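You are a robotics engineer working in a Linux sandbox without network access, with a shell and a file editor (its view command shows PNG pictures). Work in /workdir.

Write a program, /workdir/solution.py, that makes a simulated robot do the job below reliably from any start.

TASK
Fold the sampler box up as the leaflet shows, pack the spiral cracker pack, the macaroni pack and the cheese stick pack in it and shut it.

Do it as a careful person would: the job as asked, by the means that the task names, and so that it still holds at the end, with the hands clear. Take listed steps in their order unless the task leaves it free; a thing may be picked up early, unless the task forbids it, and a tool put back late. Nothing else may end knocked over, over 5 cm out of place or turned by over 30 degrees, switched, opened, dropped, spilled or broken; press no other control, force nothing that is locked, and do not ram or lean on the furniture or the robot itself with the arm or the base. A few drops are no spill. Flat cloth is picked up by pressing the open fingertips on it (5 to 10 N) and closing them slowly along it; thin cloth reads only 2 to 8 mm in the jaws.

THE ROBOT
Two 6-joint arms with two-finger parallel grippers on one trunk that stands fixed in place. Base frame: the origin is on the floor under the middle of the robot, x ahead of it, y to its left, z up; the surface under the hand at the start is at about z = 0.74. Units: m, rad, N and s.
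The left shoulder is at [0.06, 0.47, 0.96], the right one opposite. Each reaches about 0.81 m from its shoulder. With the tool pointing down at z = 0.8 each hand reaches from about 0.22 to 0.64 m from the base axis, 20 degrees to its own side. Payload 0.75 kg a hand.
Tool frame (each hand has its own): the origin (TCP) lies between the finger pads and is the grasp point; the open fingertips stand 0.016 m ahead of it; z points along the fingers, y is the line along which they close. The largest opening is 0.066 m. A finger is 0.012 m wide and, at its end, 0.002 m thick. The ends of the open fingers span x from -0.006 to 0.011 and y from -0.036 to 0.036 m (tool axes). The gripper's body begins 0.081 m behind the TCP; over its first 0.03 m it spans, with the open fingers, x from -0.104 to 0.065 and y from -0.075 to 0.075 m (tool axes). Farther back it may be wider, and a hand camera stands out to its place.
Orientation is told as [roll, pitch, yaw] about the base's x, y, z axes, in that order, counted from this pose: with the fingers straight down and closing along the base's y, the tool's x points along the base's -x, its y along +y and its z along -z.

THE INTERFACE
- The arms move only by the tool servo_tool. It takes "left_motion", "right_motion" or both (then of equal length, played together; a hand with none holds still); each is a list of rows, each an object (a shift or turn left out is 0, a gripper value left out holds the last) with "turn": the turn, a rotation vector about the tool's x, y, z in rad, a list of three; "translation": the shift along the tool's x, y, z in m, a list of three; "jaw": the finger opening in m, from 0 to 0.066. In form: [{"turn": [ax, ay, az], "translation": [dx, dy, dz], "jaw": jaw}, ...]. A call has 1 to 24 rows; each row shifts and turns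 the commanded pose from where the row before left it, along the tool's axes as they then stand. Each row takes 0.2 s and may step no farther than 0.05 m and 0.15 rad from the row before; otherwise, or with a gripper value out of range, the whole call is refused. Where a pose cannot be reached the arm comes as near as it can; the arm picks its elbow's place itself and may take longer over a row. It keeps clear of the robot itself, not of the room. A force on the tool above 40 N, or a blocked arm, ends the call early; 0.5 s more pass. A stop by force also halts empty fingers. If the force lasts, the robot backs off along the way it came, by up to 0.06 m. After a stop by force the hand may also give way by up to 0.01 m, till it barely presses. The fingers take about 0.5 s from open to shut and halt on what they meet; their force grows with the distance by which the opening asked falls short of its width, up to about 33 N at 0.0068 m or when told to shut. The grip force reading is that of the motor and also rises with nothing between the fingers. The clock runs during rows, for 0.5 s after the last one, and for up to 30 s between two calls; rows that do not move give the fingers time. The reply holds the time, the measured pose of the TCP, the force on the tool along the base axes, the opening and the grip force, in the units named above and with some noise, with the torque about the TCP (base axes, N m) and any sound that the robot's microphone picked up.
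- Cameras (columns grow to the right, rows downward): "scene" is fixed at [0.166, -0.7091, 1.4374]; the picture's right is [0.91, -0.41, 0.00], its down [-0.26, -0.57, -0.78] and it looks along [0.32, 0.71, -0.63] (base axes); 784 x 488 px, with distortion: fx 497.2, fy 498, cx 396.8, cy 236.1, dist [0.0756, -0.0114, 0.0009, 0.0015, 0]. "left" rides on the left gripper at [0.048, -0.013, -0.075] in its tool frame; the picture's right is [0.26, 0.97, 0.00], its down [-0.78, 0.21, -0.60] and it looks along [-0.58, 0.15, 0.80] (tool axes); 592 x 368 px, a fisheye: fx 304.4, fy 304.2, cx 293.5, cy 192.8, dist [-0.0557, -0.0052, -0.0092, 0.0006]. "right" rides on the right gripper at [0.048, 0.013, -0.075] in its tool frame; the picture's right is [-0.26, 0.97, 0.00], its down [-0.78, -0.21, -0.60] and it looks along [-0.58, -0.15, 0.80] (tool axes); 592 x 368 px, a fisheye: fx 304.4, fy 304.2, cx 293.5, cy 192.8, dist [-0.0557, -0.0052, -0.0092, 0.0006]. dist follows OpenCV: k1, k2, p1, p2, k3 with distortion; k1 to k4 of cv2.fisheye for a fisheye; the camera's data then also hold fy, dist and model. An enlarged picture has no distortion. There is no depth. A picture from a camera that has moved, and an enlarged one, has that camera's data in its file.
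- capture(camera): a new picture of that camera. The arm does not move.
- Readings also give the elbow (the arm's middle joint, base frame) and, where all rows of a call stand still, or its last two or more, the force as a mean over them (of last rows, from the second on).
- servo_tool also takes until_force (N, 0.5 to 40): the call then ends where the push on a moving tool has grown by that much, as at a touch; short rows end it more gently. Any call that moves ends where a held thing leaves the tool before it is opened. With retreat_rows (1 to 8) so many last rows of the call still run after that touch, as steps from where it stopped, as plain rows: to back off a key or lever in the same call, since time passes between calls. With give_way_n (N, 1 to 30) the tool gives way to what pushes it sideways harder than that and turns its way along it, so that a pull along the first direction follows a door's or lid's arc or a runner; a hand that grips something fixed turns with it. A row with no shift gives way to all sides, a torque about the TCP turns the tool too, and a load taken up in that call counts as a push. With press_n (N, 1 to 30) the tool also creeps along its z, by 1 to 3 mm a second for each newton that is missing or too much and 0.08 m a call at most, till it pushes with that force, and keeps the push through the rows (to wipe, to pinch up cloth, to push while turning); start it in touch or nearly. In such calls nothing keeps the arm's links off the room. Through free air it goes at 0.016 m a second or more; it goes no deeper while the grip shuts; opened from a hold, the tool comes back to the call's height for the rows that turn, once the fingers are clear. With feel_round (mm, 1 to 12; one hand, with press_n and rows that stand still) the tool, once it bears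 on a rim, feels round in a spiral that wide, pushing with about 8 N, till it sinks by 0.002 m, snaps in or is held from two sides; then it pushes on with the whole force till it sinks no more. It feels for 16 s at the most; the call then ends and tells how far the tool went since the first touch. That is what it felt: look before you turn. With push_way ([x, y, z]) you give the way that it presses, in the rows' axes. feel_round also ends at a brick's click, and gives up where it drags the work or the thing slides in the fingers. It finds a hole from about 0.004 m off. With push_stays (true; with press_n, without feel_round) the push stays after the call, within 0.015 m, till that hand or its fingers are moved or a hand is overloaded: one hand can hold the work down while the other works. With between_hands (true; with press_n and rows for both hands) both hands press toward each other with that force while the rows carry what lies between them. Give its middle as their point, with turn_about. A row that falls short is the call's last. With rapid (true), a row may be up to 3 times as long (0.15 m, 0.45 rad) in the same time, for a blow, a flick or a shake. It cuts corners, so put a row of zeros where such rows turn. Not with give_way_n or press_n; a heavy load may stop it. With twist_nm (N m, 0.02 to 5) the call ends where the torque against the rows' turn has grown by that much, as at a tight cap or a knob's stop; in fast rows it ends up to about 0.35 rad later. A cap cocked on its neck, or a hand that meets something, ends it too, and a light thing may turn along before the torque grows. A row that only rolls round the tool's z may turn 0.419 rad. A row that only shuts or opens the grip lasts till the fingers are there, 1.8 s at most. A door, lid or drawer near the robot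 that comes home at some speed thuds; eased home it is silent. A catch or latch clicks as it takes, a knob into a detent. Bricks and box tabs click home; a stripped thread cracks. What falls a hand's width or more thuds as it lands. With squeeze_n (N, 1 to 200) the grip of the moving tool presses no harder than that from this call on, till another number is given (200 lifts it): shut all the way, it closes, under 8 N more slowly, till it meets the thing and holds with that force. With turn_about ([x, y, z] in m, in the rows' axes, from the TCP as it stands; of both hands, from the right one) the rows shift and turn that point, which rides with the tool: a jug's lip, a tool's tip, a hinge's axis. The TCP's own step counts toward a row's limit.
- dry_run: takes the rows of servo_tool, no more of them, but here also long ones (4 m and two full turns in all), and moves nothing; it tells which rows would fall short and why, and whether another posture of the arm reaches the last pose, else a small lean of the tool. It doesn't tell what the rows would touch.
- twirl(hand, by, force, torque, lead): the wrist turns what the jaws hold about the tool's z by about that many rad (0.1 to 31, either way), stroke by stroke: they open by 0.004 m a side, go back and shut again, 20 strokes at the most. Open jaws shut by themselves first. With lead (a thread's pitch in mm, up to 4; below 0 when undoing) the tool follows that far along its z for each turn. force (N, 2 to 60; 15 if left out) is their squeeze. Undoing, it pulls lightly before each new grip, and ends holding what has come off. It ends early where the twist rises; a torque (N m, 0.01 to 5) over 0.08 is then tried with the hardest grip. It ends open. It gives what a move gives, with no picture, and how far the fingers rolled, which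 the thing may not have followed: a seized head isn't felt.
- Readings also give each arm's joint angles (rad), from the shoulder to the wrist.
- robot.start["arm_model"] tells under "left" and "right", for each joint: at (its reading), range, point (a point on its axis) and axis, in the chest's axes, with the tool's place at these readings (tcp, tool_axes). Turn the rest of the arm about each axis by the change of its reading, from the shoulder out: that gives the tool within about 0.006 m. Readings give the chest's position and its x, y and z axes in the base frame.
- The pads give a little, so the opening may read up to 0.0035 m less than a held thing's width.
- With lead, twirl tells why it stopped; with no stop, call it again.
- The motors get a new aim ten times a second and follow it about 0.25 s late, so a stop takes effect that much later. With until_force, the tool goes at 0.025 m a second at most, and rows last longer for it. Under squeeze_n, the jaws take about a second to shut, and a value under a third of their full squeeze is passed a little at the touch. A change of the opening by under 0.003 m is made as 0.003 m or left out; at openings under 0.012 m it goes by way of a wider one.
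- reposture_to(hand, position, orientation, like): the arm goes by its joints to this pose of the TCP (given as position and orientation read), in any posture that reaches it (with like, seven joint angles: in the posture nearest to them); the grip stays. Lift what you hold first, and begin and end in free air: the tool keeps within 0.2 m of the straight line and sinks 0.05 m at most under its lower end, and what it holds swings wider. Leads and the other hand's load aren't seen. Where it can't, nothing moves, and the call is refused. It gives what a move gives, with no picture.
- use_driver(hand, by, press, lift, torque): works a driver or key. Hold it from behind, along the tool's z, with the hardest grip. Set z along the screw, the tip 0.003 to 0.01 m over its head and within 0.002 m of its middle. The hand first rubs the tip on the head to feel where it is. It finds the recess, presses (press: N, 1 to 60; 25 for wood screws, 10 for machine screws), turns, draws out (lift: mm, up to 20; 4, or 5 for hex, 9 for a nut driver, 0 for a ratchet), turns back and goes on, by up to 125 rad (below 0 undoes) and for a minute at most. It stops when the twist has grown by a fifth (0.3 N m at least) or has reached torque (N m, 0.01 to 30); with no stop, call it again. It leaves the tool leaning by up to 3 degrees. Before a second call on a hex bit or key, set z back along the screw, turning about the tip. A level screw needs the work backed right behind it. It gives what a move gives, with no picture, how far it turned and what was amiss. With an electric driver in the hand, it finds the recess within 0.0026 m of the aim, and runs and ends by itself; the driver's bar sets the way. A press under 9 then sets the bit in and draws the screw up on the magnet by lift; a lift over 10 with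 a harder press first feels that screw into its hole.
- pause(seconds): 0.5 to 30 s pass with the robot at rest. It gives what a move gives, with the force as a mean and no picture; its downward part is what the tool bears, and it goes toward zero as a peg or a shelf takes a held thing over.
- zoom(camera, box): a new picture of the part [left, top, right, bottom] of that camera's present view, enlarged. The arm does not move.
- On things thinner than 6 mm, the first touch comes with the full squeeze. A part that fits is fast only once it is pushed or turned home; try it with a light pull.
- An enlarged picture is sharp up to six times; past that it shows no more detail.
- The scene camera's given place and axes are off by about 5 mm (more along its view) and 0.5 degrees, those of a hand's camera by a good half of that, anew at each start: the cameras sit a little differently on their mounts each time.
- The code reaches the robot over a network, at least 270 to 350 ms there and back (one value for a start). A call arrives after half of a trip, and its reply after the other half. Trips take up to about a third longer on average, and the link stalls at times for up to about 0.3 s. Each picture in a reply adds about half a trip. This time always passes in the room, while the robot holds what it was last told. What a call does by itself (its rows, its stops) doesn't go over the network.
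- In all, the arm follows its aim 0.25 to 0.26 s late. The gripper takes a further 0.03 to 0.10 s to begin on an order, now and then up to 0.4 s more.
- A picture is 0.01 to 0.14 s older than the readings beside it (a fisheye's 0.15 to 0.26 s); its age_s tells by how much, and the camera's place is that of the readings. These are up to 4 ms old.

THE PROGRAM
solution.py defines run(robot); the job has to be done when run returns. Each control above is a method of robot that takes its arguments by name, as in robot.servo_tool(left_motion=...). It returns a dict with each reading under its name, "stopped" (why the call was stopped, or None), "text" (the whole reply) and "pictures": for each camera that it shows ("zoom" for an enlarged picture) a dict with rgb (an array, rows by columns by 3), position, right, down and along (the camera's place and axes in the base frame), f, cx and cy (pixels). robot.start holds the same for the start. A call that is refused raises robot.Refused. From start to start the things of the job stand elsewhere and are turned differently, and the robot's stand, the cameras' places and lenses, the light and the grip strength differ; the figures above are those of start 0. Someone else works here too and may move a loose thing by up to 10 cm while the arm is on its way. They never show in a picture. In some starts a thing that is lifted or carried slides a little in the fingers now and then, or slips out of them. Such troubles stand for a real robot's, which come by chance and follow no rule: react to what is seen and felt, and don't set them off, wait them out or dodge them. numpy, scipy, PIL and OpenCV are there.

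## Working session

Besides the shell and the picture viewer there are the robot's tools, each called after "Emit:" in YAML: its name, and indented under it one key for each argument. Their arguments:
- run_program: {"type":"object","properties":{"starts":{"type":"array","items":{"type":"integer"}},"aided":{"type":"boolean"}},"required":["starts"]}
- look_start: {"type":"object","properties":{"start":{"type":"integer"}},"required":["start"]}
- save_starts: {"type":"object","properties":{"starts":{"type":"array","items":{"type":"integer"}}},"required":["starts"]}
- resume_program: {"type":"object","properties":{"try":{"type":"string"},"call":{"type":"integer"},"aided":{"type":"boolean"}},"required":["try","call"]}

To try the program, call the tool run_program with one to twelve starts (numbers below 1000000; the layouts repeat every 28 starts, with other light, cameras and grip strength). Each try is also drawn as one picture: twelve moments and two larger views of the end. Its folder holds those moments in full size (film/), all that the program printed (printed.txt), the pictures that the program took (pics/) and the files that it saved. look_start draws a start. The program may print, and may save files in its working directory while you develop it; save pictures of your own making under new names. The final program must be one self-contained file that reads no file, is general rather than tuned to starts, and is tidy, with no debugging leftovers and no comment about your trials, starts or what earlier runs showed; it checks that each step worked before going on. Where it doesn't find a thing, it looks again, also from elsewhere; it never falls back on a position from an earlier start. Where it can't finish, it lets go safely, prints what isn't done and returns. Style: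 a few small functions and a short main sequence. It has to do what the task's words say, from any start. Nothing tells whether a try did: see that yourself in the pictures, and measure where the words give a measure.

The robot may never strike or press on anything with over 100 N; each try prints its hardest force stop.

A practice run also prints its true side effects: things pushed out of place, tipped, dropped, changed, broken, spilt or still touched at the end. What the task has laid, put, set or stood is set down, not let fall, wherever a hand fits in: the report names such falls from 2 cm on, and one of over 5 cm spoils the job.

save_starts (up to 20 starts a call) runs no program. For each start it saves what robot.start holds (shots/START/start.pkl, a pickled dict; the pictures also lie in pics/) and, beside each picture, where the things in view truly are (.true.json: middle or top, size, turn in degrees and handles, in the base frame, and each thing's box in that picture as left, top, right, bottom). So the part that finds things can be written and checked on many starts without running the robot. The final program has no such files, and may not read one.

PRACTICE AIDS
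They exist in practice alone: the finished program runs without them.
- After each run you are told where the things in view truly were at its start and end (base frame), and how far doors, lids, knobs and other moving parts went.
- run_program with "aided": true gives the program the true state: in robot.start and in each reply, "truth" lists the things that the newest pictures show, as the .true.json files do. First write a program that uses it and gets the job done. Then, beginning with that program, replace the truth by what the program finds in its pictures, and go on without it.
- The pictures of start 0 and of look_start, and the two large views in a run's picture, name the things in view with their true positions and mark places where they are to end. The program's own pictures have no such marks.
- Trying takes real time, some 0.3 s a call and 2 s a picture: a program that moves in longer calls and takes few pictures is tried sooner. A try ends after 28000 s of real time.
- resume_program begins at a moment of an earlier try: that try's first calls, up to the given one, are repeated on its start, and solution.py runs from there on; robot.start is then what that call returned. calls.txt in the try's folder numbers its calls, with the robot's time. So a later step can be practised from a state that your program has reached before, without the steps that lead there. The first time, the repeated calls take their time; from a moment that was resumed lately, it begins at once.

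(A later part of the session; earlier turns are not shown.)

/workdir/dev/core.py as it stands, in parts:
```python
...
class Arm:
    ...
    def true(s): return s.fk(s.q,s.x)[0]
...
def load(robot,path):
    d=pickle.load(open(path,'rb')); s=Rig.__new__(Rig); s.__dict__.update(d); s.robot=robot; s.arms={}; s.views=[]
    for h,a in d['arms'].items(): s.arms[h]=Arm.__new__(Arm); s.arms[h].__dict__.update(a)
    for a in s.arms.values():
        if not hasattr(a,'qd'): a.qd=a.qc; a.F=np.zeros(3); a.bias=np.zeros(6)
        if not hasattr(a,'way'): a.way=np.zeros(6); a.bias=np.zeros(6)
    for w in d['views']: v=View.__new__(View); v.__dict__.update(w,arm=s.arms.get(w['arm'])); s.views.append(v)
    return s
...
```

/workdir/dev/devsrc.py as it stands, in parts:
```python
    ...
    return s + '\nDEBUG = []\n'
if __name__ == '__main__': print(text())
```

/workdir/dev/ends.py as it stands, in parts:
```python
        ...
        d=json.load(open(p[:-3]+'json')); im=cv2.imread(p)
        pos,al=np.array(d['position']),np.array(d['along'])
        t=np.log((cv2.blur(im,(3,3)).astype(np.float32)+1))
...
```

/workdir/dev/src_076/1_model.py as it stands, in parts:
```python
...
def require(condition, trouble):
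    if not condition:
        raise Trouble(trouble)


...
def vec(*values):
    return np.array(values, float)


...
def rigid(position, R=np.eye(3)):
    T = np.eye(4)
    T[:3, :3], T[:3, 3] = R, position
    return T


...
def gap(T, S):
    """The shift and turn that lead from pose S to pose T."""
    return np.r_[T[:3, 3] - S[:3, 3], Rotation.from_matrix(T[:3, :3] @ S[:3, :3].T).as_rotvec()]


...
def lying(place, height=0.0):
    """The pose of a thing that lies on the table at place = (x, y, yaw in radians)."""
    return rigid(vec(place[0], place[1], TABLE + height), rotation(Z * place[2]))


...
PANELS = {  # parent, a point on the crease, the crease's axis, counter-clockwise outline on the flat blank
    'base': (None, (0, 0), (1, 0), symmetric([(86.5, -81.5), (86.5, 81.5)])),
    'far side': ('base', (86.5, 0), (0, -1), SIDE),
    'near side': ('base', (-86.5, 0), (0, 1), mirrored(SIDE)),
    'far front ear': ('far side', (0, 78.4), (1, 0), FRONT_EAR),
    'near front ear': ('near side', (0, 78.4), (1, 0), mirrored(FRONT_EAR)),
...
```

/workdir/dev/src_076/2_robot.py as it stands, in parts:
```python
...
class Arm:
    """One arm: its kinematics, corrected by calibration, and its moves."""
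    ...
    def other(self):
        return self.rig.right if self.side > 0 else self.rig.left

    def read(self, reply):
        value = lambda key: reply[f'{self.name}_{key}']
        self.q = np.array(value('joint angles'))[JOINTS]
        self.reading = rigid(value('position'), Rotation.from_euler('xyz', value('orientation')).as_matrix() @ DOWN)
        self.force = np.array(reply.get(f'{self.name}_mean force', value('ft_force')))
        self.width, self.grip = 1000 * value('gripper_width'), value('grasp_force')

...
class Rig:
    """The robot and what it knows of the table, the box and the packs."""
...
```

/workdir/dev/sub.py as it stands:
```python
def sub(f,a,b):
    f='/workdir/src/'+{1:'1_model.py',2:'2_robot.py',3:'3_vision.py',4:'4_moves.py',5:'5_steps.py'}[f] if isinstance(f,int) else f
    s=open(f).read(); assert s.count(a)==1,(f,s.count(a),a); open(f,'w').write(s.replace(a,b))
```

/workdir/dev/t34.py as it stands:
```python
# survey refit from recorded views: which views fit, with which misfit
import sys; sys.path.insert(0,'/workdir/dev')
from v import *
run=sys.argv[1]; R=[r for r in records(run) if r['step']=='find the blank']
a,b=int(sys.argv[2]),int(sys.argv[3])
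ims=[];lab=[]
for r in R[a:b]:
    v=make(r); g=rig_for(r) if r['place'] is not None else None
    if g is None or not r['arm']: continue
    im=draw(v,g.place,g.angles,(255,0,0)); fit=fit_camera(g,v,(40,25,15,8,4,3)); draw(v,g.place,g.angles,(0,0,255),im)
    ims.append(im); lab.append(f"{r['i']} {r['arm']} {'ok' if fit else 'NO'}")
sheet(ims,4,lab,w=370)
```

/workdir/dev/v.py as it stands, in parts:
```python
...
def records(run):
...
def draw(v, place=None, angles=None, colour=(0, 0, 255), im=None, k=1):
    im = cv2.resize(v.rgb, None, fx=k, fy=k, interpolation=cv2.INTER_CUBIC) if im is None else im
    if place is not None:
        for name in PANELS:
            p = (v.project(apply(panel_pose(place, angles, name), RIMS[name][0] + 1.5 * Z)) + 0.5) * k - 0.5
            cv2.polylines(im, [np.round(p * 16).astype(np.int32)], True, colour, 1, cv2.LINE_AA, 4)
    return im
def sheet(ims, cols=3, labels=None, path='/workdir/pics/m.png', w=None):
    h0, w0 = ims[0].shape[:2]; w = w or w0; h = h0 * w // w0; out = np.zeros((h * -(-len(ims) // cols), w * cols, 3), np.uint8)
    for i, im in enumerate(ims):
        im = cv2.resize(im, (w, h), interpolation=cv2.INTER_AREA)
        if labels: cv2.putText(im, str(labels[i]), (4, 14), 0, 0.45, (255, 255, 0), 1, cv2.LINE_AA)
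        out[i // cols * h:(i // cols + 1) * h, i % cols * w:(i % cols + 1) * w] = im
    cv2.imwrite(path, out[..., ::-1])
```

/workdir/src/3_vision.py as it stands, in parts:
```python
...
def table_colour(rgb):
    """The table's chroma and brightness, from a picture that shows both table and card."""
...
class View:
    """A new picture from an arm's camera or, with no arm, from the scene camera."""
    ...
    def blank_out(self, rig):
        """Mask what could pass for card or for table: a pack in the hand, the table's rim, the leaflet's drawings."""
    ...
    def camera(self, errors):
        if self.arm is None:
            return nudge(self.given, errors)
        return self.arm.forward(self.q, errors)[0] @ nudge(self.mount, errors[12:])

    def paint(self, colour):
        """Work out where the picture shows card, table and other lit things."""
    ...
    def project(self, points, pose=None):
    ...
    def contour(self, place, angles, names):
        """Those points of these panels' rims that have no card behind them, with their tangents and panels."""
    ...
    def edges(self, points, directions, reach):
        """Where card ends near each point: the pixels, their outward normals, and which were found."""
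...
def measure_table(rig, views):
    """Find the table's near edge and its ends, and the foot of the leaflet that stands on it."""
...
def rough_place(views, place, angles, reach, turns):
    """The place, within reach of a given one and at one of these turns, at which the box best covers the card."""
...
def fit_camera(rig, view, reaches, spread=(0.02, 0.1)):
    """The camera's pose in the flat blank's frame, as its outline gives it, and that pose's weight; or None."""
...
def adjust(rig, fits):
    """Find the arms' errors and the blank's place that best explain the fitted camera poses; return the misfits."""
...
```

```bash
cd /workdir && cat dev/v.py && cat dev/hooks.py | head -150 && sed -n 1,60p runs/078_start212/log.txt | cut -c1-220
```

```text
"""offline views: load(run) -> list of View objects with .rec"""
import glob, pickle, os, numpy as np, cv2
import sys as _s; _s.path.insert(0,'/workdir/dev'); import devsrc; src = devsrc.text()
exec(compile(src, 'src', 'exec'), globals())
np.set_printoptions(precision=2, suppress=True, linewidth=200)
SHORT = {'far side':'F','near side':'N','far front ear':'Ff','near front ear':'Nf','far back ear':'Fb','near back ear':'Nb','front wall':'front','wall top':'top','inner wall':'inner','back wall':'back','lid':'lid','far wing':'Fw','near wing':'Nw','flap':'flap'}
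class Stub: pass
def records(run):
    d = sorted(glob.glob(f'/workdir/runs/{run}*'))[0]; R = pickle.load(open(d + '/views.pkl', 'rb'))
    fs = sorted((f for f in glob.glob(d + '/pics/*.png')), key=lambda f: int(os.path.basename(f).split('_')[0]))
    first = int(os.path.basename(fs[0]).split('_')[0]); fs = [f for f in fs if int(os.path.basename(f).split('_')[0]) != first or not os.path.basename(f).startswith('000')]
    fs = fs[len(fs) - len(R):]
    for i, (r, f) in enumerate(zip(R, fs)):
        assert (r['arm'] or 'scene') in f, (run, i, f)
        r['file'], r['run'], r['i'] = f, os.path.basename(d), i
    known = {}
    for r in R:
        now = {n: r['truth'][n]['now'] for n in SHORT if n in r['truth']}
        r['t_now'] = now; r['t_angles'] = {**r['angles'], **now}
    return R
def make(r):
    v = View.__new__(View); v.rec = r; v.lens = dict(r['lens']); v.rgb = cv2.imread(r['file'])[..., ::-1].copy(); v.pose = r['pose']; v.arm = None
    g = Stub(); g.colours = r['step'] != 'find the blank'; g.edge, g.ends, g.leaflet = r['room']; v.blank_out(g); v.arm = r['arm']
    v.paint(r['colour']); return v
def rig_for(r):
    g = Stub(); g.place = r['place'].copy(); g.angles = dict(r['angles']); g.doubts = dict(r.get('doubts', {})); g.packs = dict(r['packs']); g.edge, g.ends, g.leaflet = r['room']; return g
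def t_pack(r, name):
    t = r['truth'].get(name)
    return None if t is None or r['gauge'] is None else r['gauge'] @ lying((*t['centre'][:2], radians(t['yaw'])), t['foot_top_z'][0] - TABLE)
def draw(v, place=None, angles=None, colour=(0, 0, 255), im=None, k=1):
    im = cv2.resize(v.rgb, None, fx=k, fy=k, interpolation=cv2.INTER_CUBIC) if im is None else im
    if place is not None:
        for name in PANELS:
            p = (v.project(apply(panel_pose(place, angles, name), RIMS[name][0] + 1.5 * Z)) + 0.5) * k - 0.5
            cv2.polylines(im, [np.round(p * 16).astype(np.int32)], True, colour, 1, cv2.LINE_AA, 4)
    return im
def sheet(ims, cols=3, labels=None, path='/workdir/pics/m.png', w=None):
    h0, w0 = ims[0].shape[:2]; w = w or w0; h = h0 * w // w0; out = np.zeros((h * -(-len(ims) // cols), w * cols, 3), np.uint8)
    for i, im in enumerate(ims):
        im = cv2.resize(im, (w, h), interpolation=cv2.INTER_AREA)
        if labels: cv2.putText(im, str(labels[i]), (4, 14), 0, 0.45, (255, 255, 0), 1, cv2.LINE_AA)
        out[i // cols * h:(i // cols + 1) * h, i % cols * w:(i % cols + 1) * w] = im
    cv2.imwrite(path, out[..., ::-1])


# ================================================================ DEV HOOKS (not part of the final program)
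import sys as _sys, pickle as _pickle, time as _time, os as _os
np.set_printoptions(precision=3, suppress=True, linewidth=200)
D = dict(n=0, truth={}, seen={}, gauge=None, time=0, views=[], t0=_time.time(), step='')
def log(*a, f='log.txt'):
    with open(f, 'a') as o: print(*a, file=o)
    if f == 'log.txt': log(*a, f='moves.txt')
def _name(n):
    return n.replace('sampler box ', '').replace('left ', 'far ').replace('right ', 'near ').replace('lid wing', 'wing').replace('lid flap', 'flap')
SHORT = {'far side':'F','near side':'N','far front ear':'Ff','near front ear':'Nf','far back ear':'Fb','near back ear':'Nb','front wall':'front','wall top':'top','inner wall':'inner','back wall':'back','lid':'lid','far wing':'Fw','near wing':'Nw','flap':'flap'}
class Proxy:
    def __init__(s, robot): s.robot, s.start, s.Refused = robot, robot.start, robot.Refused; s.note(robot.start)
    def note(s, r):
        D['time'] = r.get('time_s', D['time']); D['now'] = set(); D['text'] = r.get('text', '')
        for t in r.get('truth') or []:
            n = _name(t['name']); o = D['truth'].get(n)
            if o and 'centre' in o and 'centre' in t and n not in SHORT and norm(vec(*o['centre']) - t['centre']) > 0.015 and not any(k in caller(4) for k in ('carry', 'drag', 'push_outward')): log('  MOVED', D['n'], n, caller(3), np.round(o['centre'], 3), np.round(t['centre'], 3), round(t['yaw'] - o['yaw']), 'seen at', D['seen'][n])
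        for t in r.get('truth') or []: n = _name(t['name']); D['truth'][n] = t; D['seen'][n] = D['n']; D['now'].add(n)
    def __getattr__(s, k):
        def call(**kw):
            r = getattr(s.robot, k)(**kw); D['n'] += 1; s.note(r)
            if r.get('stopped') or 'short' in r.get('text', ''):
                log('  STOP', D['n'], caller(2), (r['stopped'] or r['text'][max(0, r['text'].find('out of reach')):])[:150], f='moves.txt'); log(D['n'], r['text'], kw, f='stops.txt')
            return r
        return call
def t_angles(): return {n: D['truth'][n]['now'] for n in SHORT if n in D['now']}
def t_place(raw=False):
    t = {n: D['truth'][n] for n in D['now']}
    if 'sampler box' not in t: return None
    b = t['sampler box']; c = vec(*b['centre'][:2]); y = radians((b['yaw'] + 360) % 360 - 180); ys = []
    for k in ('lid', 'front wall', 'inner wall', 'back wall', 'flap', 'wall top'):
        if k in t: d = vec(*t[k]['centre'][:2]) - c; d *= np.sign(d @ vec(-np.sin(y), np.cos(y))); ys.append((np.arctan2(-d[0], d[1]), d @ d))
    ys.append((y, 0.06 ** 2)); y = np.average([a for a, _ in ys], weights=[w for _, w in ys])
    if raw or D['gauge'] is None: return vec(*c, y)
    T = D['gauge'] @ lying((*c, y)); return vec(*T[:2, 3], np.arctan2(T[1, 0], T[0, 0]))
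def t_pack(name):
    if name not in D['now']: return None
    t = D['truth'][name]; return D['gauge'] @ lying((*t['centre'][:2], radians(t['yaw'])), t['foot_top_z'][0] - TABLE)
def s_angles(a): return ' '.join(f'{SHORT[n]}={a[n]:.0f}' for n in SHORT if n in a and abs(a[n]) >= 1)
def s_place(p): return '-' if p is None else f'({p[0]*1000:.0f},{p[1]*1000:.0f},{np.degrees(p[2]):.1f})'
def caller(n=2, skip=('note', 'call', 'go', 'play', 'persist', 'run', '_play', '_play2', '_fit_box', '_fit_pack', '_init', '__init__', '<dictcomp>', '<listcomp>', 'require', 'plan')):
    f = _sys._getframe(1); names = []
    while f and len(names) < n:
        if f.f_code.co_name not in skip: names.append(f.f_code.co_name + (':%d' % f.f_lineno if not names else ''))
        f = f.f_back
    return '<'.join(names)
def s_arm(arm):
    if arm.rig.place is None: return ''
    B = inv(arm.rig.box); p = (B @ arm.tip())[:3, 3] * 1000; e = p - (B @ arm.tip(arm.aim))[:3, 3] * 1000
    return f"{arm.name[0]}[{p[0]:.0f} {p[1]:.0f} {p[2]:.0f}] e[{e[0]:.0f} {e[1]:.0f} {e[2]:.0f}] F[{' '.join('%.0f' % f for f in B[:3, :3] @ arm.force)}] w{arm.width:.1f} g{arm.grip:.0f}"
play_, fit_box_, fit_pack_, init_, pause_ = Rig.play, fit_box, fit_pack, View.__init__, Rig.pause
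def _play(rig, plans, **kw):
    try: play_(rig, plans, **kw)
    finally:
        heard = D['text'].split('heard')[1][:30].replace('\n', ' ') if 'heard' in D['text'] else ''
        log(D['n'], caller(), *map(s_arm, plans), '|', s_angles(t_angles()), s_place(t_place()), heard, f='moves.txt')
        if 'left the tool' in D['text'] or 'thud' in heard: log('  !', D['n'], caller(), D['text'][:120].replace('\n', ' '), heard)
def _init(view, rig, arm=None):
    init_(view, rig, arm); view.n = D['n']
    D['views'].append(dict(n=D['n'], step=D['step'], who=caller(3), arm=arm and arm.name, lens={k: v for k, v in view.lens.items() if k != 'rgb'}, q=arm and view.q, mount=arm and view.mount, pose=view.pose, colour=view.colour,
        place=rig.place, angles=dict(rig.angles), doubts=dict(rig.doubts), packs=dict(rig.packs), truth={n: D['truth'][n] for n in D['now']}, t_place=t_place(), gauge=D['gauge'],
        qs=[a.q for a in rig.arms], widths=[a.width for a in rig.arms], room=(rig.edge, rig.ends, rig.leaflet)))
def _fit_box(rig, views, guesses, spread):
    before, loose = rig.place, [n for n in CREASES if rig.doubts[n] > 4]; expected = dict(rig.angles); doubt = fit_box_(rig, views, guesses, spread); tp, ta = t_place(), t_angles(); ok = doubt is not None
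    v = views[-1]; f = v.pose[:3, 3] + v.pose[:3, 2] * (v.pose[2, 3] - TABLE) / max(0.5, -v.pose[2, 2])
    err = None if tp is None else np.r_[(apply(rig.box @ inv(lying(tp)), f) - f)[:2] * 1000, np.degrees(rig.place[2] - tp[2])]
    off = [n for n in ta if abs(rig.angles[n] - ta[n]) > 8 and rig.doubts[n] <= 4]
    text = ' '.join(f"{SHORT[n]}={rig.angles[n]:.0f}{'?' if rig.doubts[n] > 4 else ''}/{'%.0f' % ta[n] if n in ta else '-'}" for n in SHORT if n in loose or n in off)
    big = err is not None and np.abs(err * (1, 1, 2)).max() > 3.5
    log('  fit', D['n'], caller(2), f'{doubt * 1000:.1f}' if ok else 'FAIL', ' '.join(f'm{d[0]} w{d[1]:.2f}' for d in DEBUG), 'err', None if err is None else np.round(err, 1), text, f='log.txt' if not ok or big or off and spread > 0.005 else 'moves.txt')
    if CONF.get('aid_box'):
        if tp is not None and (not ok or big): rig.place = tp
        for n in ta:
            if n in off or not ok and n in loose: rig.angles[n] = ta[n]
        return doubt if ok else 0.001
    return doubt
def _fit_pack(rig, view, name):
    got, true = fit_pack_(rig, view, name), t_pack(name)
    if true is not None and got is not None:
        e = gap(got, true); log('  pack', D['n'], name[:6], caller(1), 'err', np.round(e[:3] * 1000, 1), round((np.degrees(e[5]) + 90) % 180 - 90, 1), f'{DEBUG[0]:.2f}', f='log.txt' if norm(e[:2]) > 0.008 else 'moves.txt')
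    if true is not None and rig.place is not None and norm(true[:2, 3] - rig.place[:2]) < 0.12:
        T = inv(rig.box) @ true; log('  in box', name[:6], np.round(T[:3, 3] * 1000), round(np.degrees(np.arctan2(T[1, 0], T[0, 0]))), 'tilt', D['truth'][name].get('tilt'), 'seen' if got is not None else 'UNSEEN', f='moves.txt')
    return true if CONF.get('aid_pack') else got
Rig.play, fit_box, fit_pack, View.__init__ = _play, _fit_box, _fit_pack, _init
def _save(rig, number):
    state = dict(rig={k: v for k, v in rig.__dict__.items() if k not in ('robot', 'left', 'right', 'arms')}, arms=[{k: v for k, v in a.__dict__.items() if k != 'rig'} for a in rig.arms],
                 D={k: D[k] for k in ('n', 'gauge')}, number=number)
    _pickle.dump(state, open(f'step{number:02d}.pkl', 'wb')); _pickle.dump(D['views'], open('views.pkl', 'wb'))
def _load(robot, path):
    qs = np.array([np.array(robot.start[f'{n}_joint angles'])[JOINTS] for n in ('left', 'right')])
    state = min((_pickle.load(open(p, 'rb')) for p in path.split(':')), key=lambda s: norm(qs - [a['q'] for a in s['arms']])); rig = Rig.__new__(Rig); rig.__dict__.update(state['rig']); rig.robot = robot; rig.arms = []
    for d in state['arms']: a = Arm.__new__(Arm); a.__dict__.update(d); a.rig = rig; rig.arms.append(a)
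    rig.__dict__.setdefault('clicks', 0); rig.__dict__.setdefault('packed', set())
    if not hasattr(rig, 'doubts'): rig.angles.pop('base'); rig.doubts = {n: 1.5 * (abs(rig.angles[n]) > 0.5) for n in CREASES}
    for a in rig.arms:
        if a.limits.shape != (2, 6): a.limits = (a.limits + (0.05, -0.05)).T; a.limits[0, 2] = 0.3
    rig.left, rig.right = rig.arms; D.update(state['D']); return rig, state['number']
def _traced(step):
    def traced(rig, *a):
        try: return step(rig, *a)
        except Trouble as e:
            import traceback; tb = traceback.extract_tb(_sys.exc_info()[2])
            log('  TROUBLE', D['n'], e, '<'.join(f'{f.name}:{f.lineno}' for f in tb[::-1] if f.name not in ('require', 'play', '_play', 'go', 'traced'))[:90], '|', s_angles(t_angles()))
            if CONF.get('stop'): raise SystemError
            raise
        finally:
            if step.__name__ == 'survey' and t_place(True) is not None and rig.place is not None:
                D['gauge'] = None; tp = t_place(True); D['gauge'] = rig.box @ inv(lying(tp))
                log('  gauge', np.round((rig.place - tp) * (1000, 1000, 57.3), 1), 'edge', np.round(rig.edge, 3), np.round(rig.ends, 2), np.round(rig.leaflet, 3))
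    return traced
for _k, (_what, _step, *_a) in enumerate(STEPS):
    STEPS[_k] = (_what, _traced(_step), *_a)
survey = STEPS[0][1]
def run(robot):
    robot = Proxy(robot); first = 0
    if CONF.get('resume'): rig, first = _load(robot, CONF['resume'])
    else: rig = Rig(robot)
    try:
        for number, (what, step, *arguments) in list(enumerate(STEPS))[first:CONF.get('until')]:
            _save(rig, number); D['step'] = what
            log(f"{number} {what} @{D['n']} t={D['time']:.0f} real={_time.time() - D['t0']:.0f}", s_angles(t_angles()), s_place(t_place()))
            persist(rig, step, *arguments)
        _save(rig, number + 1)
        if not CONF.get('until'): withdraw(rig); print('done')
        log(f"END @{D['n']} t={D['time']:.0f} real={_time.time() - D['t0']:.0f}", s_angles(t_angles()), s_place(t_place()))
    except (Trouble, robot.Refused, SystemError) as e:
        log('STOPPED', D['n'], e); print('stopped', e)
    finally: _pickle.dump(D['views'], open('views.pkl', 'wb'))
0 find the blank @0 t=0 real=0  (346,-25,-0.4)
  TROUBLE 45 the views of the blank do not agree survey:964 | 
  gauge [ 3.4 -1.3 -0.1] edge 0.194 [-0.76  0.54] [ 0.529 -1.     1.   ]
  TROUBLE 90 the views of the blank do not agree survey:964 | 
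  gauge [ 3.1 -1.4 -0.2] edge 0.2 [-0.76  0.54] [ 0.535 -1.     1.   ]
  gauge [ 2.7 -0.7 -0.2] edge 0.21 [-0.75  0.54] [ 0.552 -0.148  0.108]
1 find the packs @132 t=335 real=318  (349,-26,-0.6)
2 fold the far side up @146 t=367 real=348  (349,-26,-0.6)
3 fold the near side up @243 t=557 real=511 F=95 Ff=-44 Fb=-44 (364,27,1.3)
4 fold the far front ear in @287 t=658 real=596 F=95 N=94 Ff=-44 Nf=-40 Fb=-44 Nb=-40 (410,30,0.4)
5 fold the near front ear in @316 t=740 real=673 F=92 N=93 Ff=93 Nf=-40 Fb=-44 Nb=-40 back=-1 (388,33,0.6)
6 fold the far back ear in @327 t=778 real=708 F=92 Ff=93 Nf=94 Fb=-44 Nb=-40 front=1 back=-1 (388,33,0.6)
7 fold the near back ear in @345 t=826 real=756 F=92 N=88 Ff=93 Nf=94 Fb=94 Nb=-40 inner=1 (387,33,0.3)
8 raise the front wall @356 t=862 real=788 F=92 N=92 Ff=93 Nf=94 Fb=94 Nb=92 (387,33,0.3)
9 roll the inner wall over @388 t=932 real=846 F=92 N=92 Nf=94 Fb=94 Nb=92 top=2 inner=31 (387,32,0.2)
10 fold the back wall and the flap @420 t=1002 real=907 F=92 N=91 Ff=90 Nf=90 Fb=93 Nb=92 front=90 top=94 inner=86 (391,34,1.1)
11 fold the far wing in @457 t=1077 real=975 F=91 N=91 Ff=90 Nf=90 Fb=93 Nb=92 front=90 top=93 inner=86 back=3 flap=57 (391,34,1.2)
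12 fold the near wing in @511 t=1184 real=1069 F=91 N=92 Fb=94 Nb=93 top=93 inner=86 Fw=97 flap=57 (374,33,-0.5)
13 put the spiral cracker pack in @553 t=1272 real=1141 F=91 N=92 Fb=94 Nb=95 inner=86 Fw=97 Nw=97 flap=57 (412,41,0.2)
14 put the macaroni pack in @582 t=1334 real=1186 F=91 N=92 Ff=90 Nf=90 Fb=94 Nb=92 front=90 top=93 inner=86 (412,41,0.2)
  MOVED 587 macaroni pack pick_up:1244<put_in<traced [0.4   0.335 0.754] [0.444 0.357 0.754] 0 seen at 586
  MOVED 588 macaroni pack settle:395<pick_up<put_in [0.444 0.357 0.754] [0.488 0.379 0.754] 0 seen at 587
15 put the cheese stick pack in @612 t=1385 real=1225 F=91 N=92 Ff=90 Nf=90 Fb=94 Nb=92 front=90 top=93 inner=86 Nw=97 (411,41,0.0)
16 raise the lid @640 t=1450 real=1265 F=91 N=92 Ff=90 Nf=90 Fb=94 Nb=92 front=90 top=93 inner=86 (411,41,0.0)
17 shut the lid @658 t=1492 real=1297 F=91 N=91 Ff=90 Nf=90 Fb=94 Nb=92 front=90 top=93 inner=86 back=12 Nw=97 (411,41,0.0)
END @680 t=1547 real=1334 Ff=90 Nf=90 Nb=90 front=90 top=93 inner=86 flap=87 (411,29,-0.2)
```

```bash
cd /workdir && sed -i 's/g=rig_for(r) if r\[.place.\] is not None else None/g=rig_for(r) if r["place"] is not None else None/' dev/t34.py && python3 - <<'E'
import re
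s=open('/workdir/dev/t34.py').read()
s=s.replace("    im=draw(v,g.place","    g.box=lying(g.place)\n    im=draw(v,g.place",1)
open('/workdir/dev/t34.py','w').write(s)
E
python3 dev/t34.py 078_start212 4 20 && ls -la pics/m.png
```

```text
-rw-r--r-- 1 agent agent 2118167 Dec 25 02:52 pics/m.png
```

View /workdir/pics/m.png

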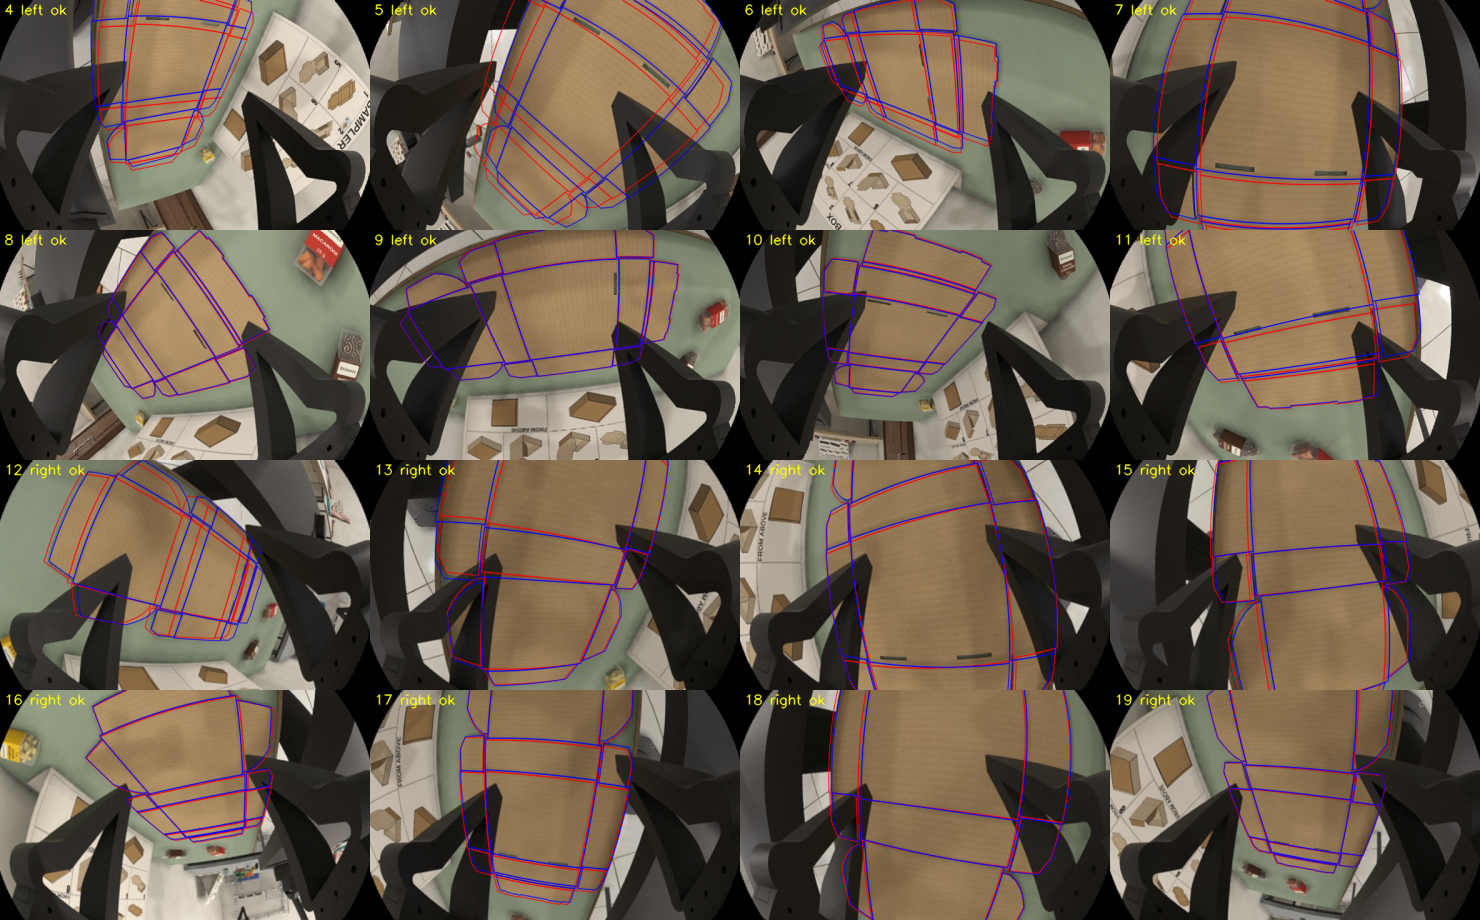

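```bash
cd /workdir && cat > dev/t35.py <<'E'
# replay the survey offline: misfit of each view
import sys; sys.path.insert(0,'/workdir/dev')
from v import *
def load_rig(run):
    d = sorted(glob.glob(f'/workdir/runs/{run}*'))[0]; state = pickle.load(open(d+'/step00.pkl','rb'))
    rig = Rig.__new__(Rig); rig.__dict__.update(state['rig']); rig.arms=[]
    for e in state['arms']: a = Arm.__new__(Arm); a.__dict__.update(e); a.rig = rig; rig.arms.append(a)
    rig.left, rig.right = rig.arms; return rig
def remake(rig, r):
    v = View.__new__(View); v.rec=r; v.lens=dict(r['lens']); v.rgb=cv2.imread(r['file'])[..., ::-1].copy()
    v.arm = {'left':rig.left,'right':rig.right,None:None}[r['arm']]
    v.given = rigid(v.lens['position'], np.transpose([v.lens[k] for k in ('right','down','along')]))
    if v.arm: v.q, v.mount = r['q'], r['mount']
    v.pose = v.camera(v.arm.errors if v.arm else np.zeros(6)); v.blank_out(rig); v.paint(table_colour(v.rgb)); return v
def replay(run, first=0, verbose=True):
    rig = load_rig(run); R=[r for r in records(run) if r['step']=='find the blank'][first:first+20]
    views=[remake(rig,r) for r in R[:4]]
    rig.place = rough_place(views, vec(0.42, 0.05, 0), rig.angles, 0.32, np.arange(-60, 61, 3)); measure_table(rig, views)
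    fits={}
    def add(view,*reaches):
        fit=fit_camera(rig,view,reaches)
        if fit: fits[view]=fit; adjust(rig,fits)
    for v in views[::3]: add(v,10,6,4,3)
    for r in R[4:]: add(remake(rig,r),40,25,15,8,4,3)
    n0=len(fits)
    fits = {view: fit for view in fits for fit in [fit_camera(rig, view, (4, 3, 2), (0.003, 0.015))] if fit}
    mis=adjust(rig,fits)
    if verbose: print(run, first, 'fits',n0,len(fits),' '.join(f"{(v.rec['arm'] or 's')[0]}{v.rec['i']}:{m:.0f}" for v,m in mis.items()), flush=True)
    return rig,fits,mis
if __name__=='__main__':
    for a in sys.argv[1:]:
        run,first=(a.split(':')+['0'])[:2]; replay(run,int(first))
E
python3 dev/t35.py 078_start212:0 078_start212:20 078_start212:40 078_start208 078_start209 078_start210 078_start211 078_start213
```

```text
078_start212 0 fits 18 18 s0:1 s3:2 l4:6 l5:10 l6:6 l7:8 l8:26 l9:12 l10:9 l11:9 r12:16 r13:11 r14:54 r15:76 r16:11 r17:4 r18:9 r19:68
078_start212 20 fits 18 18 s20:0 s23:0 l24:12 l25:6 l26:2 l27:22 l28:23 l29:13 l30:4 l31:6 r32:29 r33:55 r34:17 r35:12 r36:51 r37:42 r38:13 r39:40
078_start212 40 fits 18 18 s40:0 s43:0 l44:7 l45:7 l46:3 l47:13 l48:27 l49:20 l50:17 l51:15 r52:2 r53:3 r54:7 r55:6 r56:7 r57:9 r58:3 r59:7
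078_start208 0 fits 18 18 s0:0 s3:0 l4:20 l5:9 l6:3 l7:7 l8:8 l9:3 l10:5 l11:3 r12:7 r13:2 r14:3 r15:6 r16:1 r17:12 r18:3 r19:4
078_start209 0 fits 18 18 s0:1 s3:1 l4:1 l5:3 l6:10 l7:26 l8:8 l9:4 l10:2 l11:9 r12:3 r13:4 r14:15 r15:4 r16:3 r17:6 r18:2 r19:6
078_start210 0 fits 18 18 s0:1 s3:3 l4:22 l5:4 l6:7 l7:1 l8:6 l9:4 l10:3 l11:14 r12:12 r13:4 r14:19 r15:9 r16:2 r17:5 r18:4 r19:2
078_start211 0 fits 16 16 l4:8 l5:4 l6:3 l7:2 l8:2 l9:4 l10:4 l11:3 r12:5 r13:8 r14:4 r15:8 r16:39 r17:12 r18:3 r19:6
078_start213 0 fits 18 18 s0:0 s3:1 l4:3 l5:3 l6:6 l7:1 l8:2 l9:8 l10:6 l11:5 r12:8 r13:8 r14:6 r15:2 r16:7 r17:4 r18:13 r19:11
```

```bash
cd /workdir && cat > dev/t36.py <<'E'
import sys; sys.path.insert(0,'/workdir/dev')
from t35 import *
rig,fits,mis=replay('078_start212',0)
ims=[];lab=[]
for v in fits:
    if v.rec['i'] in (14,15,19,18):
        k=2; im=draw(v,rig.place,rig.angles,(0,0,255),k=k)
        P,Dn,_=v.contour(rig.place,rig.angles,PANELS); px,out,found=v.edges(P,Dn,4)
        res=((v.project(P)-px)*out).sum(1)
        for p,f,r in zip(px,found,res):
            if f: cv2.circle(im,tuple(np.int32((p+.5)*k)),3,(0,255,0) if abs(r)<0.8 else (255,0,0) if r>0 else (255,0,255),-1)
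        ims.append(im); lab.append(f"{v.rec['i']} {mis[v]:.0f}")
        print(v.rec['i'], np.round(gap(inv(rig.box)@v.pose, fits[v][0])*np.repeat([1000,57.3],3),2), found.sum())
sheet(ims,2,lab,w=900)
E
python3 dev/t36.py
```

```text
078_start212 0 fits 18 18 s0:1 s3:2 l4:6 l5:10 l6:6 l7:8 l8:26 l9:12 l10:9 l11:9 r12:16 r13:11 r14:54 r15:76 r16:11 r17:4 r18:9 r19:68
14 [-1.49 -2.18  2.4   0.32  0.02  0.44] 54
15 [-4.58 -4.13 -0.56  0.45 -0.79  0.45] 81
18 [-1.45  0.53  0.17  0.01 -0.45 -0.1 ] 44
19 [-5.36  0.86  4.6  -0.46 -0.3  -0.42] 175
```

View /workdir/pics/m.png

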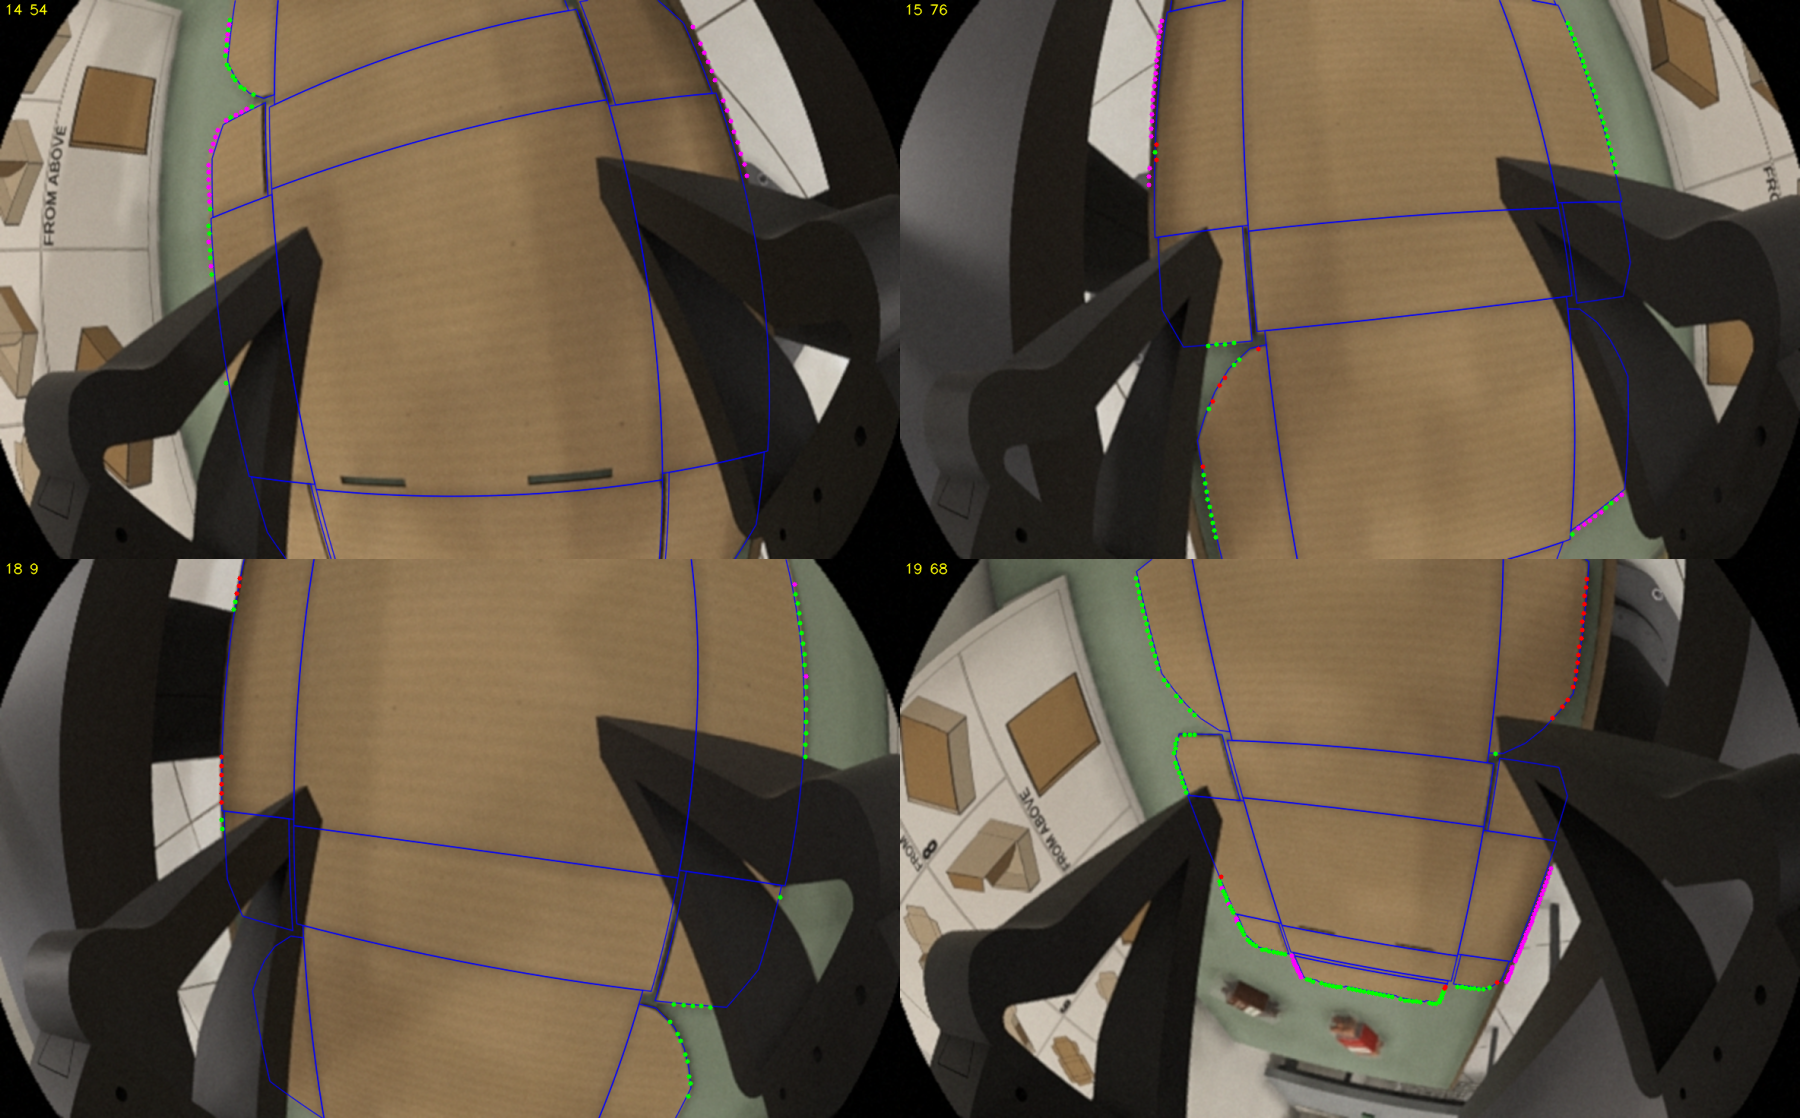

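```bash
cd /workdir && cp -r src dev/src_079 && python3 - <<'E'
import sys; sys.path.insert(0,'/workdir/dev')
from sub import sub
sub(4, '''    rig.left.errors, rig.right.errors = np.zeros((2, 18))
    views''', '''    rig.colours, (rig.left.errors, rig.right.errors) = {}, np.zeros((2, 18))
    views''')
sub(4, '''    fits = {view: fit for view in fits for fit in [fit_camera(rig, view, (4, 3, 2), (0.003, 0.015))] if fit}
    misfits = adjust(rig, fits)
    good = {arm: [view for view in fits if view.arm is arm and misfits[view] < 40] for arm in rig.arms}
    require(min(map(len, good.values())) >= 6, 'the views of the blank do not agree')
    last = [View(rig, arm) for arm in rig.arms]
    for view in last:
        rig.colours[view.arm.name] = np.median([other.colour for other in good[view.arm]], 0)
        view.paint(rig.colours[view.arm.name])
    measure_table(rig, [view for view in fits if view.arm] + last)
''', '''    views = [view for view in fits if view.arm] + [View(rig, arm) for arm in rig.arms]
    for view in views[-2:]:
        rig.colours[view.arm.name] = np.median([other.colour for other in views if other.arm is view.arm], 0)
        view.paint(rig.colours[view.arm.name])
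    measure_table(rig, views)
    for view in fits:
        view.blank_out(rig)
        view.paint(view.colour)
    fits = {view: fit for view in fits for fit in [fit_camera(rig, view, (4, 3, 2), (0.003, 0.015))] if fit}
    agreeing = [view.arm for view, misfit in adjust(rig, fits).items() if misfit < 40]
    require(min(map(agreeing.count, rig.arms)) >= 5, 'the views of the blank do not agree')
''')
E
cat > dev/t37.py <<'E'
# replay the survey offline with and without the rim masked
import sys; sys.path.insert(0,'/workdir/dev')
from t35 import *
def both(run, first=0):
    rig = load_rig(run); R=[r for r in records(run) if r['step']=='find the blank'][first:first+22]
    views=[remake(rig,r) for r in R[:4]]
    rig.place = rough_place(views, vec(0.42, 0.05, 0), rig.angles, 0.32, np.arange(-60, 61, 3)); measure_table(rig, views)
    fits={}
    def add(view,*reaches):
        fit=fit_camera(rig,view,reaches)
        if fit: fits[view]=fit; adjust(rig,fits)
    for v in views[::3]: add(v,10,6,4,3)
    for r in R[4:20]: add(remake(rig,r),40,25,15,8,4,3)
    last=[remake(rig,r) for r in R[20:22] if r['arm']]
    if len(last)<2: last=[]
    views=[v for v in fits if v.arm]+last
    for a in rig.arms: rig.colours[a.name]=np.median([o.colour for o in views if o.arm is a],0)
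    for v in last: v.paint(rig.colours[v.arm.name])
    measure_table(rig,views); e0=[a.errors.copy() for a in rig.arms]; p0=rig.place.copy()
    for v in fits: v.blank_out(rig); v.paint(v.colour)
    fits = {view: fit for view in fits for fit in [fit_camera(rig, view, (4, 3, 2), (0.003, 0.015))] if fit}
    mis=adjust(rig,fits)
    x_e=.205+.05*int('2212221001201122022230210113'[int(run.split('start')[1])%28])
    print(run, first, 'edge-true %.0f'%((rig.edge-x_e)*1000), np.round(rig.ends,2), np.round(rig.leaflet,3), 'fits',len(fits),' '.join(f"{(v.rec['arm'] or 's')[0]}{m:.0f}" for v,m in mis.items()), flush=True)
    return rig
if __name__=='__main__':
    for a in sys.argv[1:]:
        run,first=(a.split(':')+['0'])[:2]; both(run,int(first))
E
(python3 dev/t37.py 078_start212:0 078_start212:20 078_start212:40 078_start208 078_start209 078_start210 078_start211 > /tmp/a.txt &  python3 dev/t37.py 078_start213 078_start214 078_start215 078_start216 078_start217 078_start218 078_start219 > /tmp/b.txt; wait); cat /tmp/a.txt /tmp/b.txt; grep gauge runs/078_*/log.txt
```

```text
078_start212 0 edge-true 7 [-0.75  0.54] [ 0.55 -0.15  0.11] fits 18 s0 s0 l2 l12 l3 l2 l3 l6 l9 l8 r6 r2 r3 r1 r2 r6 r3 r1
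078_start212 20 edge-true 7 [-0.76  0.54] [ 0.55 -0.15  0.11] fits 18 s0 s0 l16 l2 l2 l9 l3 l5 l6 l5 r2 r3 r1 r2 r1 r6 r2 r7
078_start212 40 edge-true 5 [-0.75  0.54] [ 0.55 -0.15  0.11] fits 18 s0 s0 l5 l2 l2 l5 l3 l7 l15 l10 r2 r1 r8 r5 r7 r5 r3 r7
078_start208 0 edge-true 1 [-0.64  0.65] [ 0.58 -0.2   0.01] fits 18 s0 s0 l12 l4 l5 l6 l8 l4 l7 l1 r6 r2 r3 r7 r2 r11 r4 r3
078_start209 0 edge-true 1 [-0.76  0.54] [ 0.59 -0.33  0.08] fits 18 s1 s1 l1 l2 l8 l12 l9 l2 l2 l21 r2 r4 r14 r3 r4 r4 r2 r6
078_start210 0 edge-true 1 [-0.75  0.55] [ 0.65 -0.15  0.1 ] fits 18 s0 s0 l18 l5 l6 l2 l6 l5 l3 l11 r8 r4 r13 r9 r3 r4 r1 r4
078_start211 0 edge-true 7 [-0.75  0.55] [ 0.65 -0.3   0.11] fits 16 l6 l23 l4 l3 l2 l3 l4 l4 r4 r8 r4 r7 r37 r12 r2 r6
078_start213 0 edge-true 9 [-0.6  0.7] [ 0.65 -0.16  0.25] fits 18 s1 s1 l2 l2 l7 l1 l2 l9 l5 l4 r5 r8 r6 r2 r8 r3 r11 r7
078_start214 0 edge-true 1 [-0.7  0.6] [ 0.65 -0.24  0.17] fits 18 s2 s2 l9 l3 l3 l5 l12 l2 l1 l10 r3 r2 r12 r3 r1 r6 r5 r3
078_start215 0 edge-true 5 [-0.66  0.64] [ 0.64 -0.25  0.03] fits 18 s0 s0 l10 l2 l5 l7 l9 l13 l8 l4 r1 r2 r5 r2 r3 r11 r1 r5
078_start216 0 edge-true 1 [-0.74  0.55] [ 0.7  -0.27  0.11] fits 18 s0 s0 l5 l15 l10 l5 l7 l16 l3 l2 r5 r6 r4 r3 r5 r14 r10 r13
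078_start217 0 edge-true 5 [-0.8  0.5] [ 0.55 -0.16  0.04] fits 18 s1 s1 l5 l11 l12 l13 l12 l7 l2 l4 r7 r4 r3 r6 r9 r5 r2 r5
078_start218 0 edge-true 1 [-0.6  0.7] [ 0.65 -0.15  0.26] fits 18 s0 s0 l6 l6 l11 l4 l10 l18 l3 l3 r2 r5 r1 r4 r11 r13 r8 r3
078_start219 0 edge-true 3 [-0.64  0.65] [ 0.6  -0.11  0.22] fits 18 s0 s0 l5 l6 l11 l3 l20 l2 l17 l10 r14 r8 r2 r6 r14 r9 r7 r6
runs/078_start208/log.txt:  gauge [-2.5 -2.1  0.1] edge 0.256 [-0.65  0.65] [ 0.584 -0.204 -0.004]
runs/078_start209/log.txt:  gauge [-2.5  2.6 -0.1] edge 0.256 [-0.76  0.54] [ 0.592 -0.328  0.084]
runs/078_start210/log.txt:  gauge [-2.3 -0.8  0.1] edge 0.306 [-0.75  0.55] [ 0.646 -0.152  0.096]
runs/078_start211/log.txt:  gauge [3.7 1.3 0.1] edge 0.312 [-0.75  0.54] [ 0.652 -0.304  0.108]
runs/078_start212/log.txt:  gauge [ 3.4 -1.3 -0.1] edge 0.194 [-0.76  0.54] [ 0.529 -1.     1.   ]
runs/078_start212/log.txt:  gauge [ 3.1 -1.4 -0.2] edge 0.2 [-0.76  0.54] [ 0.535 -1.     1.   ]
runs/078_start212/log.txt:  gauge [ 2.7 -0.7 -0.2] edge 0.21 [-0.75  0.54] [ 0.552 -0.148  0.108]
runs/078_start213/log.txt:  gauge [ 5.7 -2.3 -0.3] edge 0.314 [-0.6  0.7] [ 0.652 -0.16   0.252]
runs/078_start214/log.txt:  gauge [-1.3  2.4  0. ] edge 0.306 [-0.7  0.6] [ 0.646 -0.24   0.172]
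runs/078_start215/log.txt:  gauge [ 0.1 -2.5  0. ] edge 0.31 [-0.65  0.64] [ 0.642 -0.124  0.136]
runs/078_start216/log.txt:  gauge [-1.3  1.4  0.4] edge 0.356 [-0.74  0.55] [ 0.698 -0.268  0.108]
runs/078_start217/log.txt:  gauge [ 3.  -2.1 -0.4] edge 0.21 [-0.8  0.5] [ 0.554 -0.164  0.036]
runs/078_start218/log.txt:  gauge [0.2 3.3 0.2] edge 0.306 [-0.6  0.7] [ 0.65  -0.148  0.264]
runs/078_start219/log.txt:  gauge [ 3.2  2.9 -0.2] edge 0.26 [-0.64  0.65] [ 0.598 -0.196  0.22 ]
```

```bash
cd /workdir && ls shots | head -40 | tr '\n' ' '; python3 - <<'E'
import json,glob
for s in (0,19,12,14):
    fs=glob.glob(f'/workdir/shots/{s}/**/*scene*.true.json',recursive=True)
    if not fs: continue
    t=json.load(open(fs[0]))
    t=t if isinstance(t,list) else t.get('things',t)
    print(s,[ (x['name']) for x in t if 'box' not in x['name']])
    for x in t:
        if 'leaf' in x['name']: print(x)
E
grep -h gauge runs/07[0-9]_*/log.txt | sed 's/.*edge//' | awk '{print}' | tr -d '[]' | awk '{printf "%.3f ", $6-$5} END {print ""}'
```

```text
0 1 10 11 12 13 14 15 16 17 18 19 2 20 21 22 23 24 25 26 27 3 4 5 6 7 8 9 0 ['spiral cracker pack', 'macaroni pack', 'cheese stick pack']
{'name': 'sampler box leaflet', 'centre': [0.689, -0.097, 0.89], 'size': [0.42, 0.095, 0.3], 'yaw': -91.0, 'tilt': 0, 'foot_top_z': [0.74, 1.04], 'box': [445, 80, 631, 341]}
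19 ['spiral cracker pack', 'macaroni pack', 'cheese stick pack']
12 ['spiral cracker pack', 'macaroni pack', 'cheese stick pack']
14 ['spiral cracker pack', 'macaroni pack', 'cheese stick pack']
{'name': 'sampler box leaflet', 'centre': [0.685, -0.109, 0.89], 'size': [0.42, 0.095, 0.3], 'yaw': -94.0, 'tilt': 0, 'foot_top_z': [0.74, 1.04], 'box': [441, 133, 566, 321]}
0.400 0.412 0.180 0.412 0.272 0.236 0.424 0.240 0.384 0.240 0.412 0.224 0.412 0.412 0.240 2.000 2.000 2.000 2.000 2.000 2.000 0.368 0.412 0.356 0.236 0.412 0.412 0.412 0.244 0.412 0.260 0.376 0.416 0.412 0.272 0.364 0.416 0.200 0.412 0.248 0.412 2.000 2.000 0.256 0.412 0.412 0.260 0.376 0.200 0.412 0.416 
```

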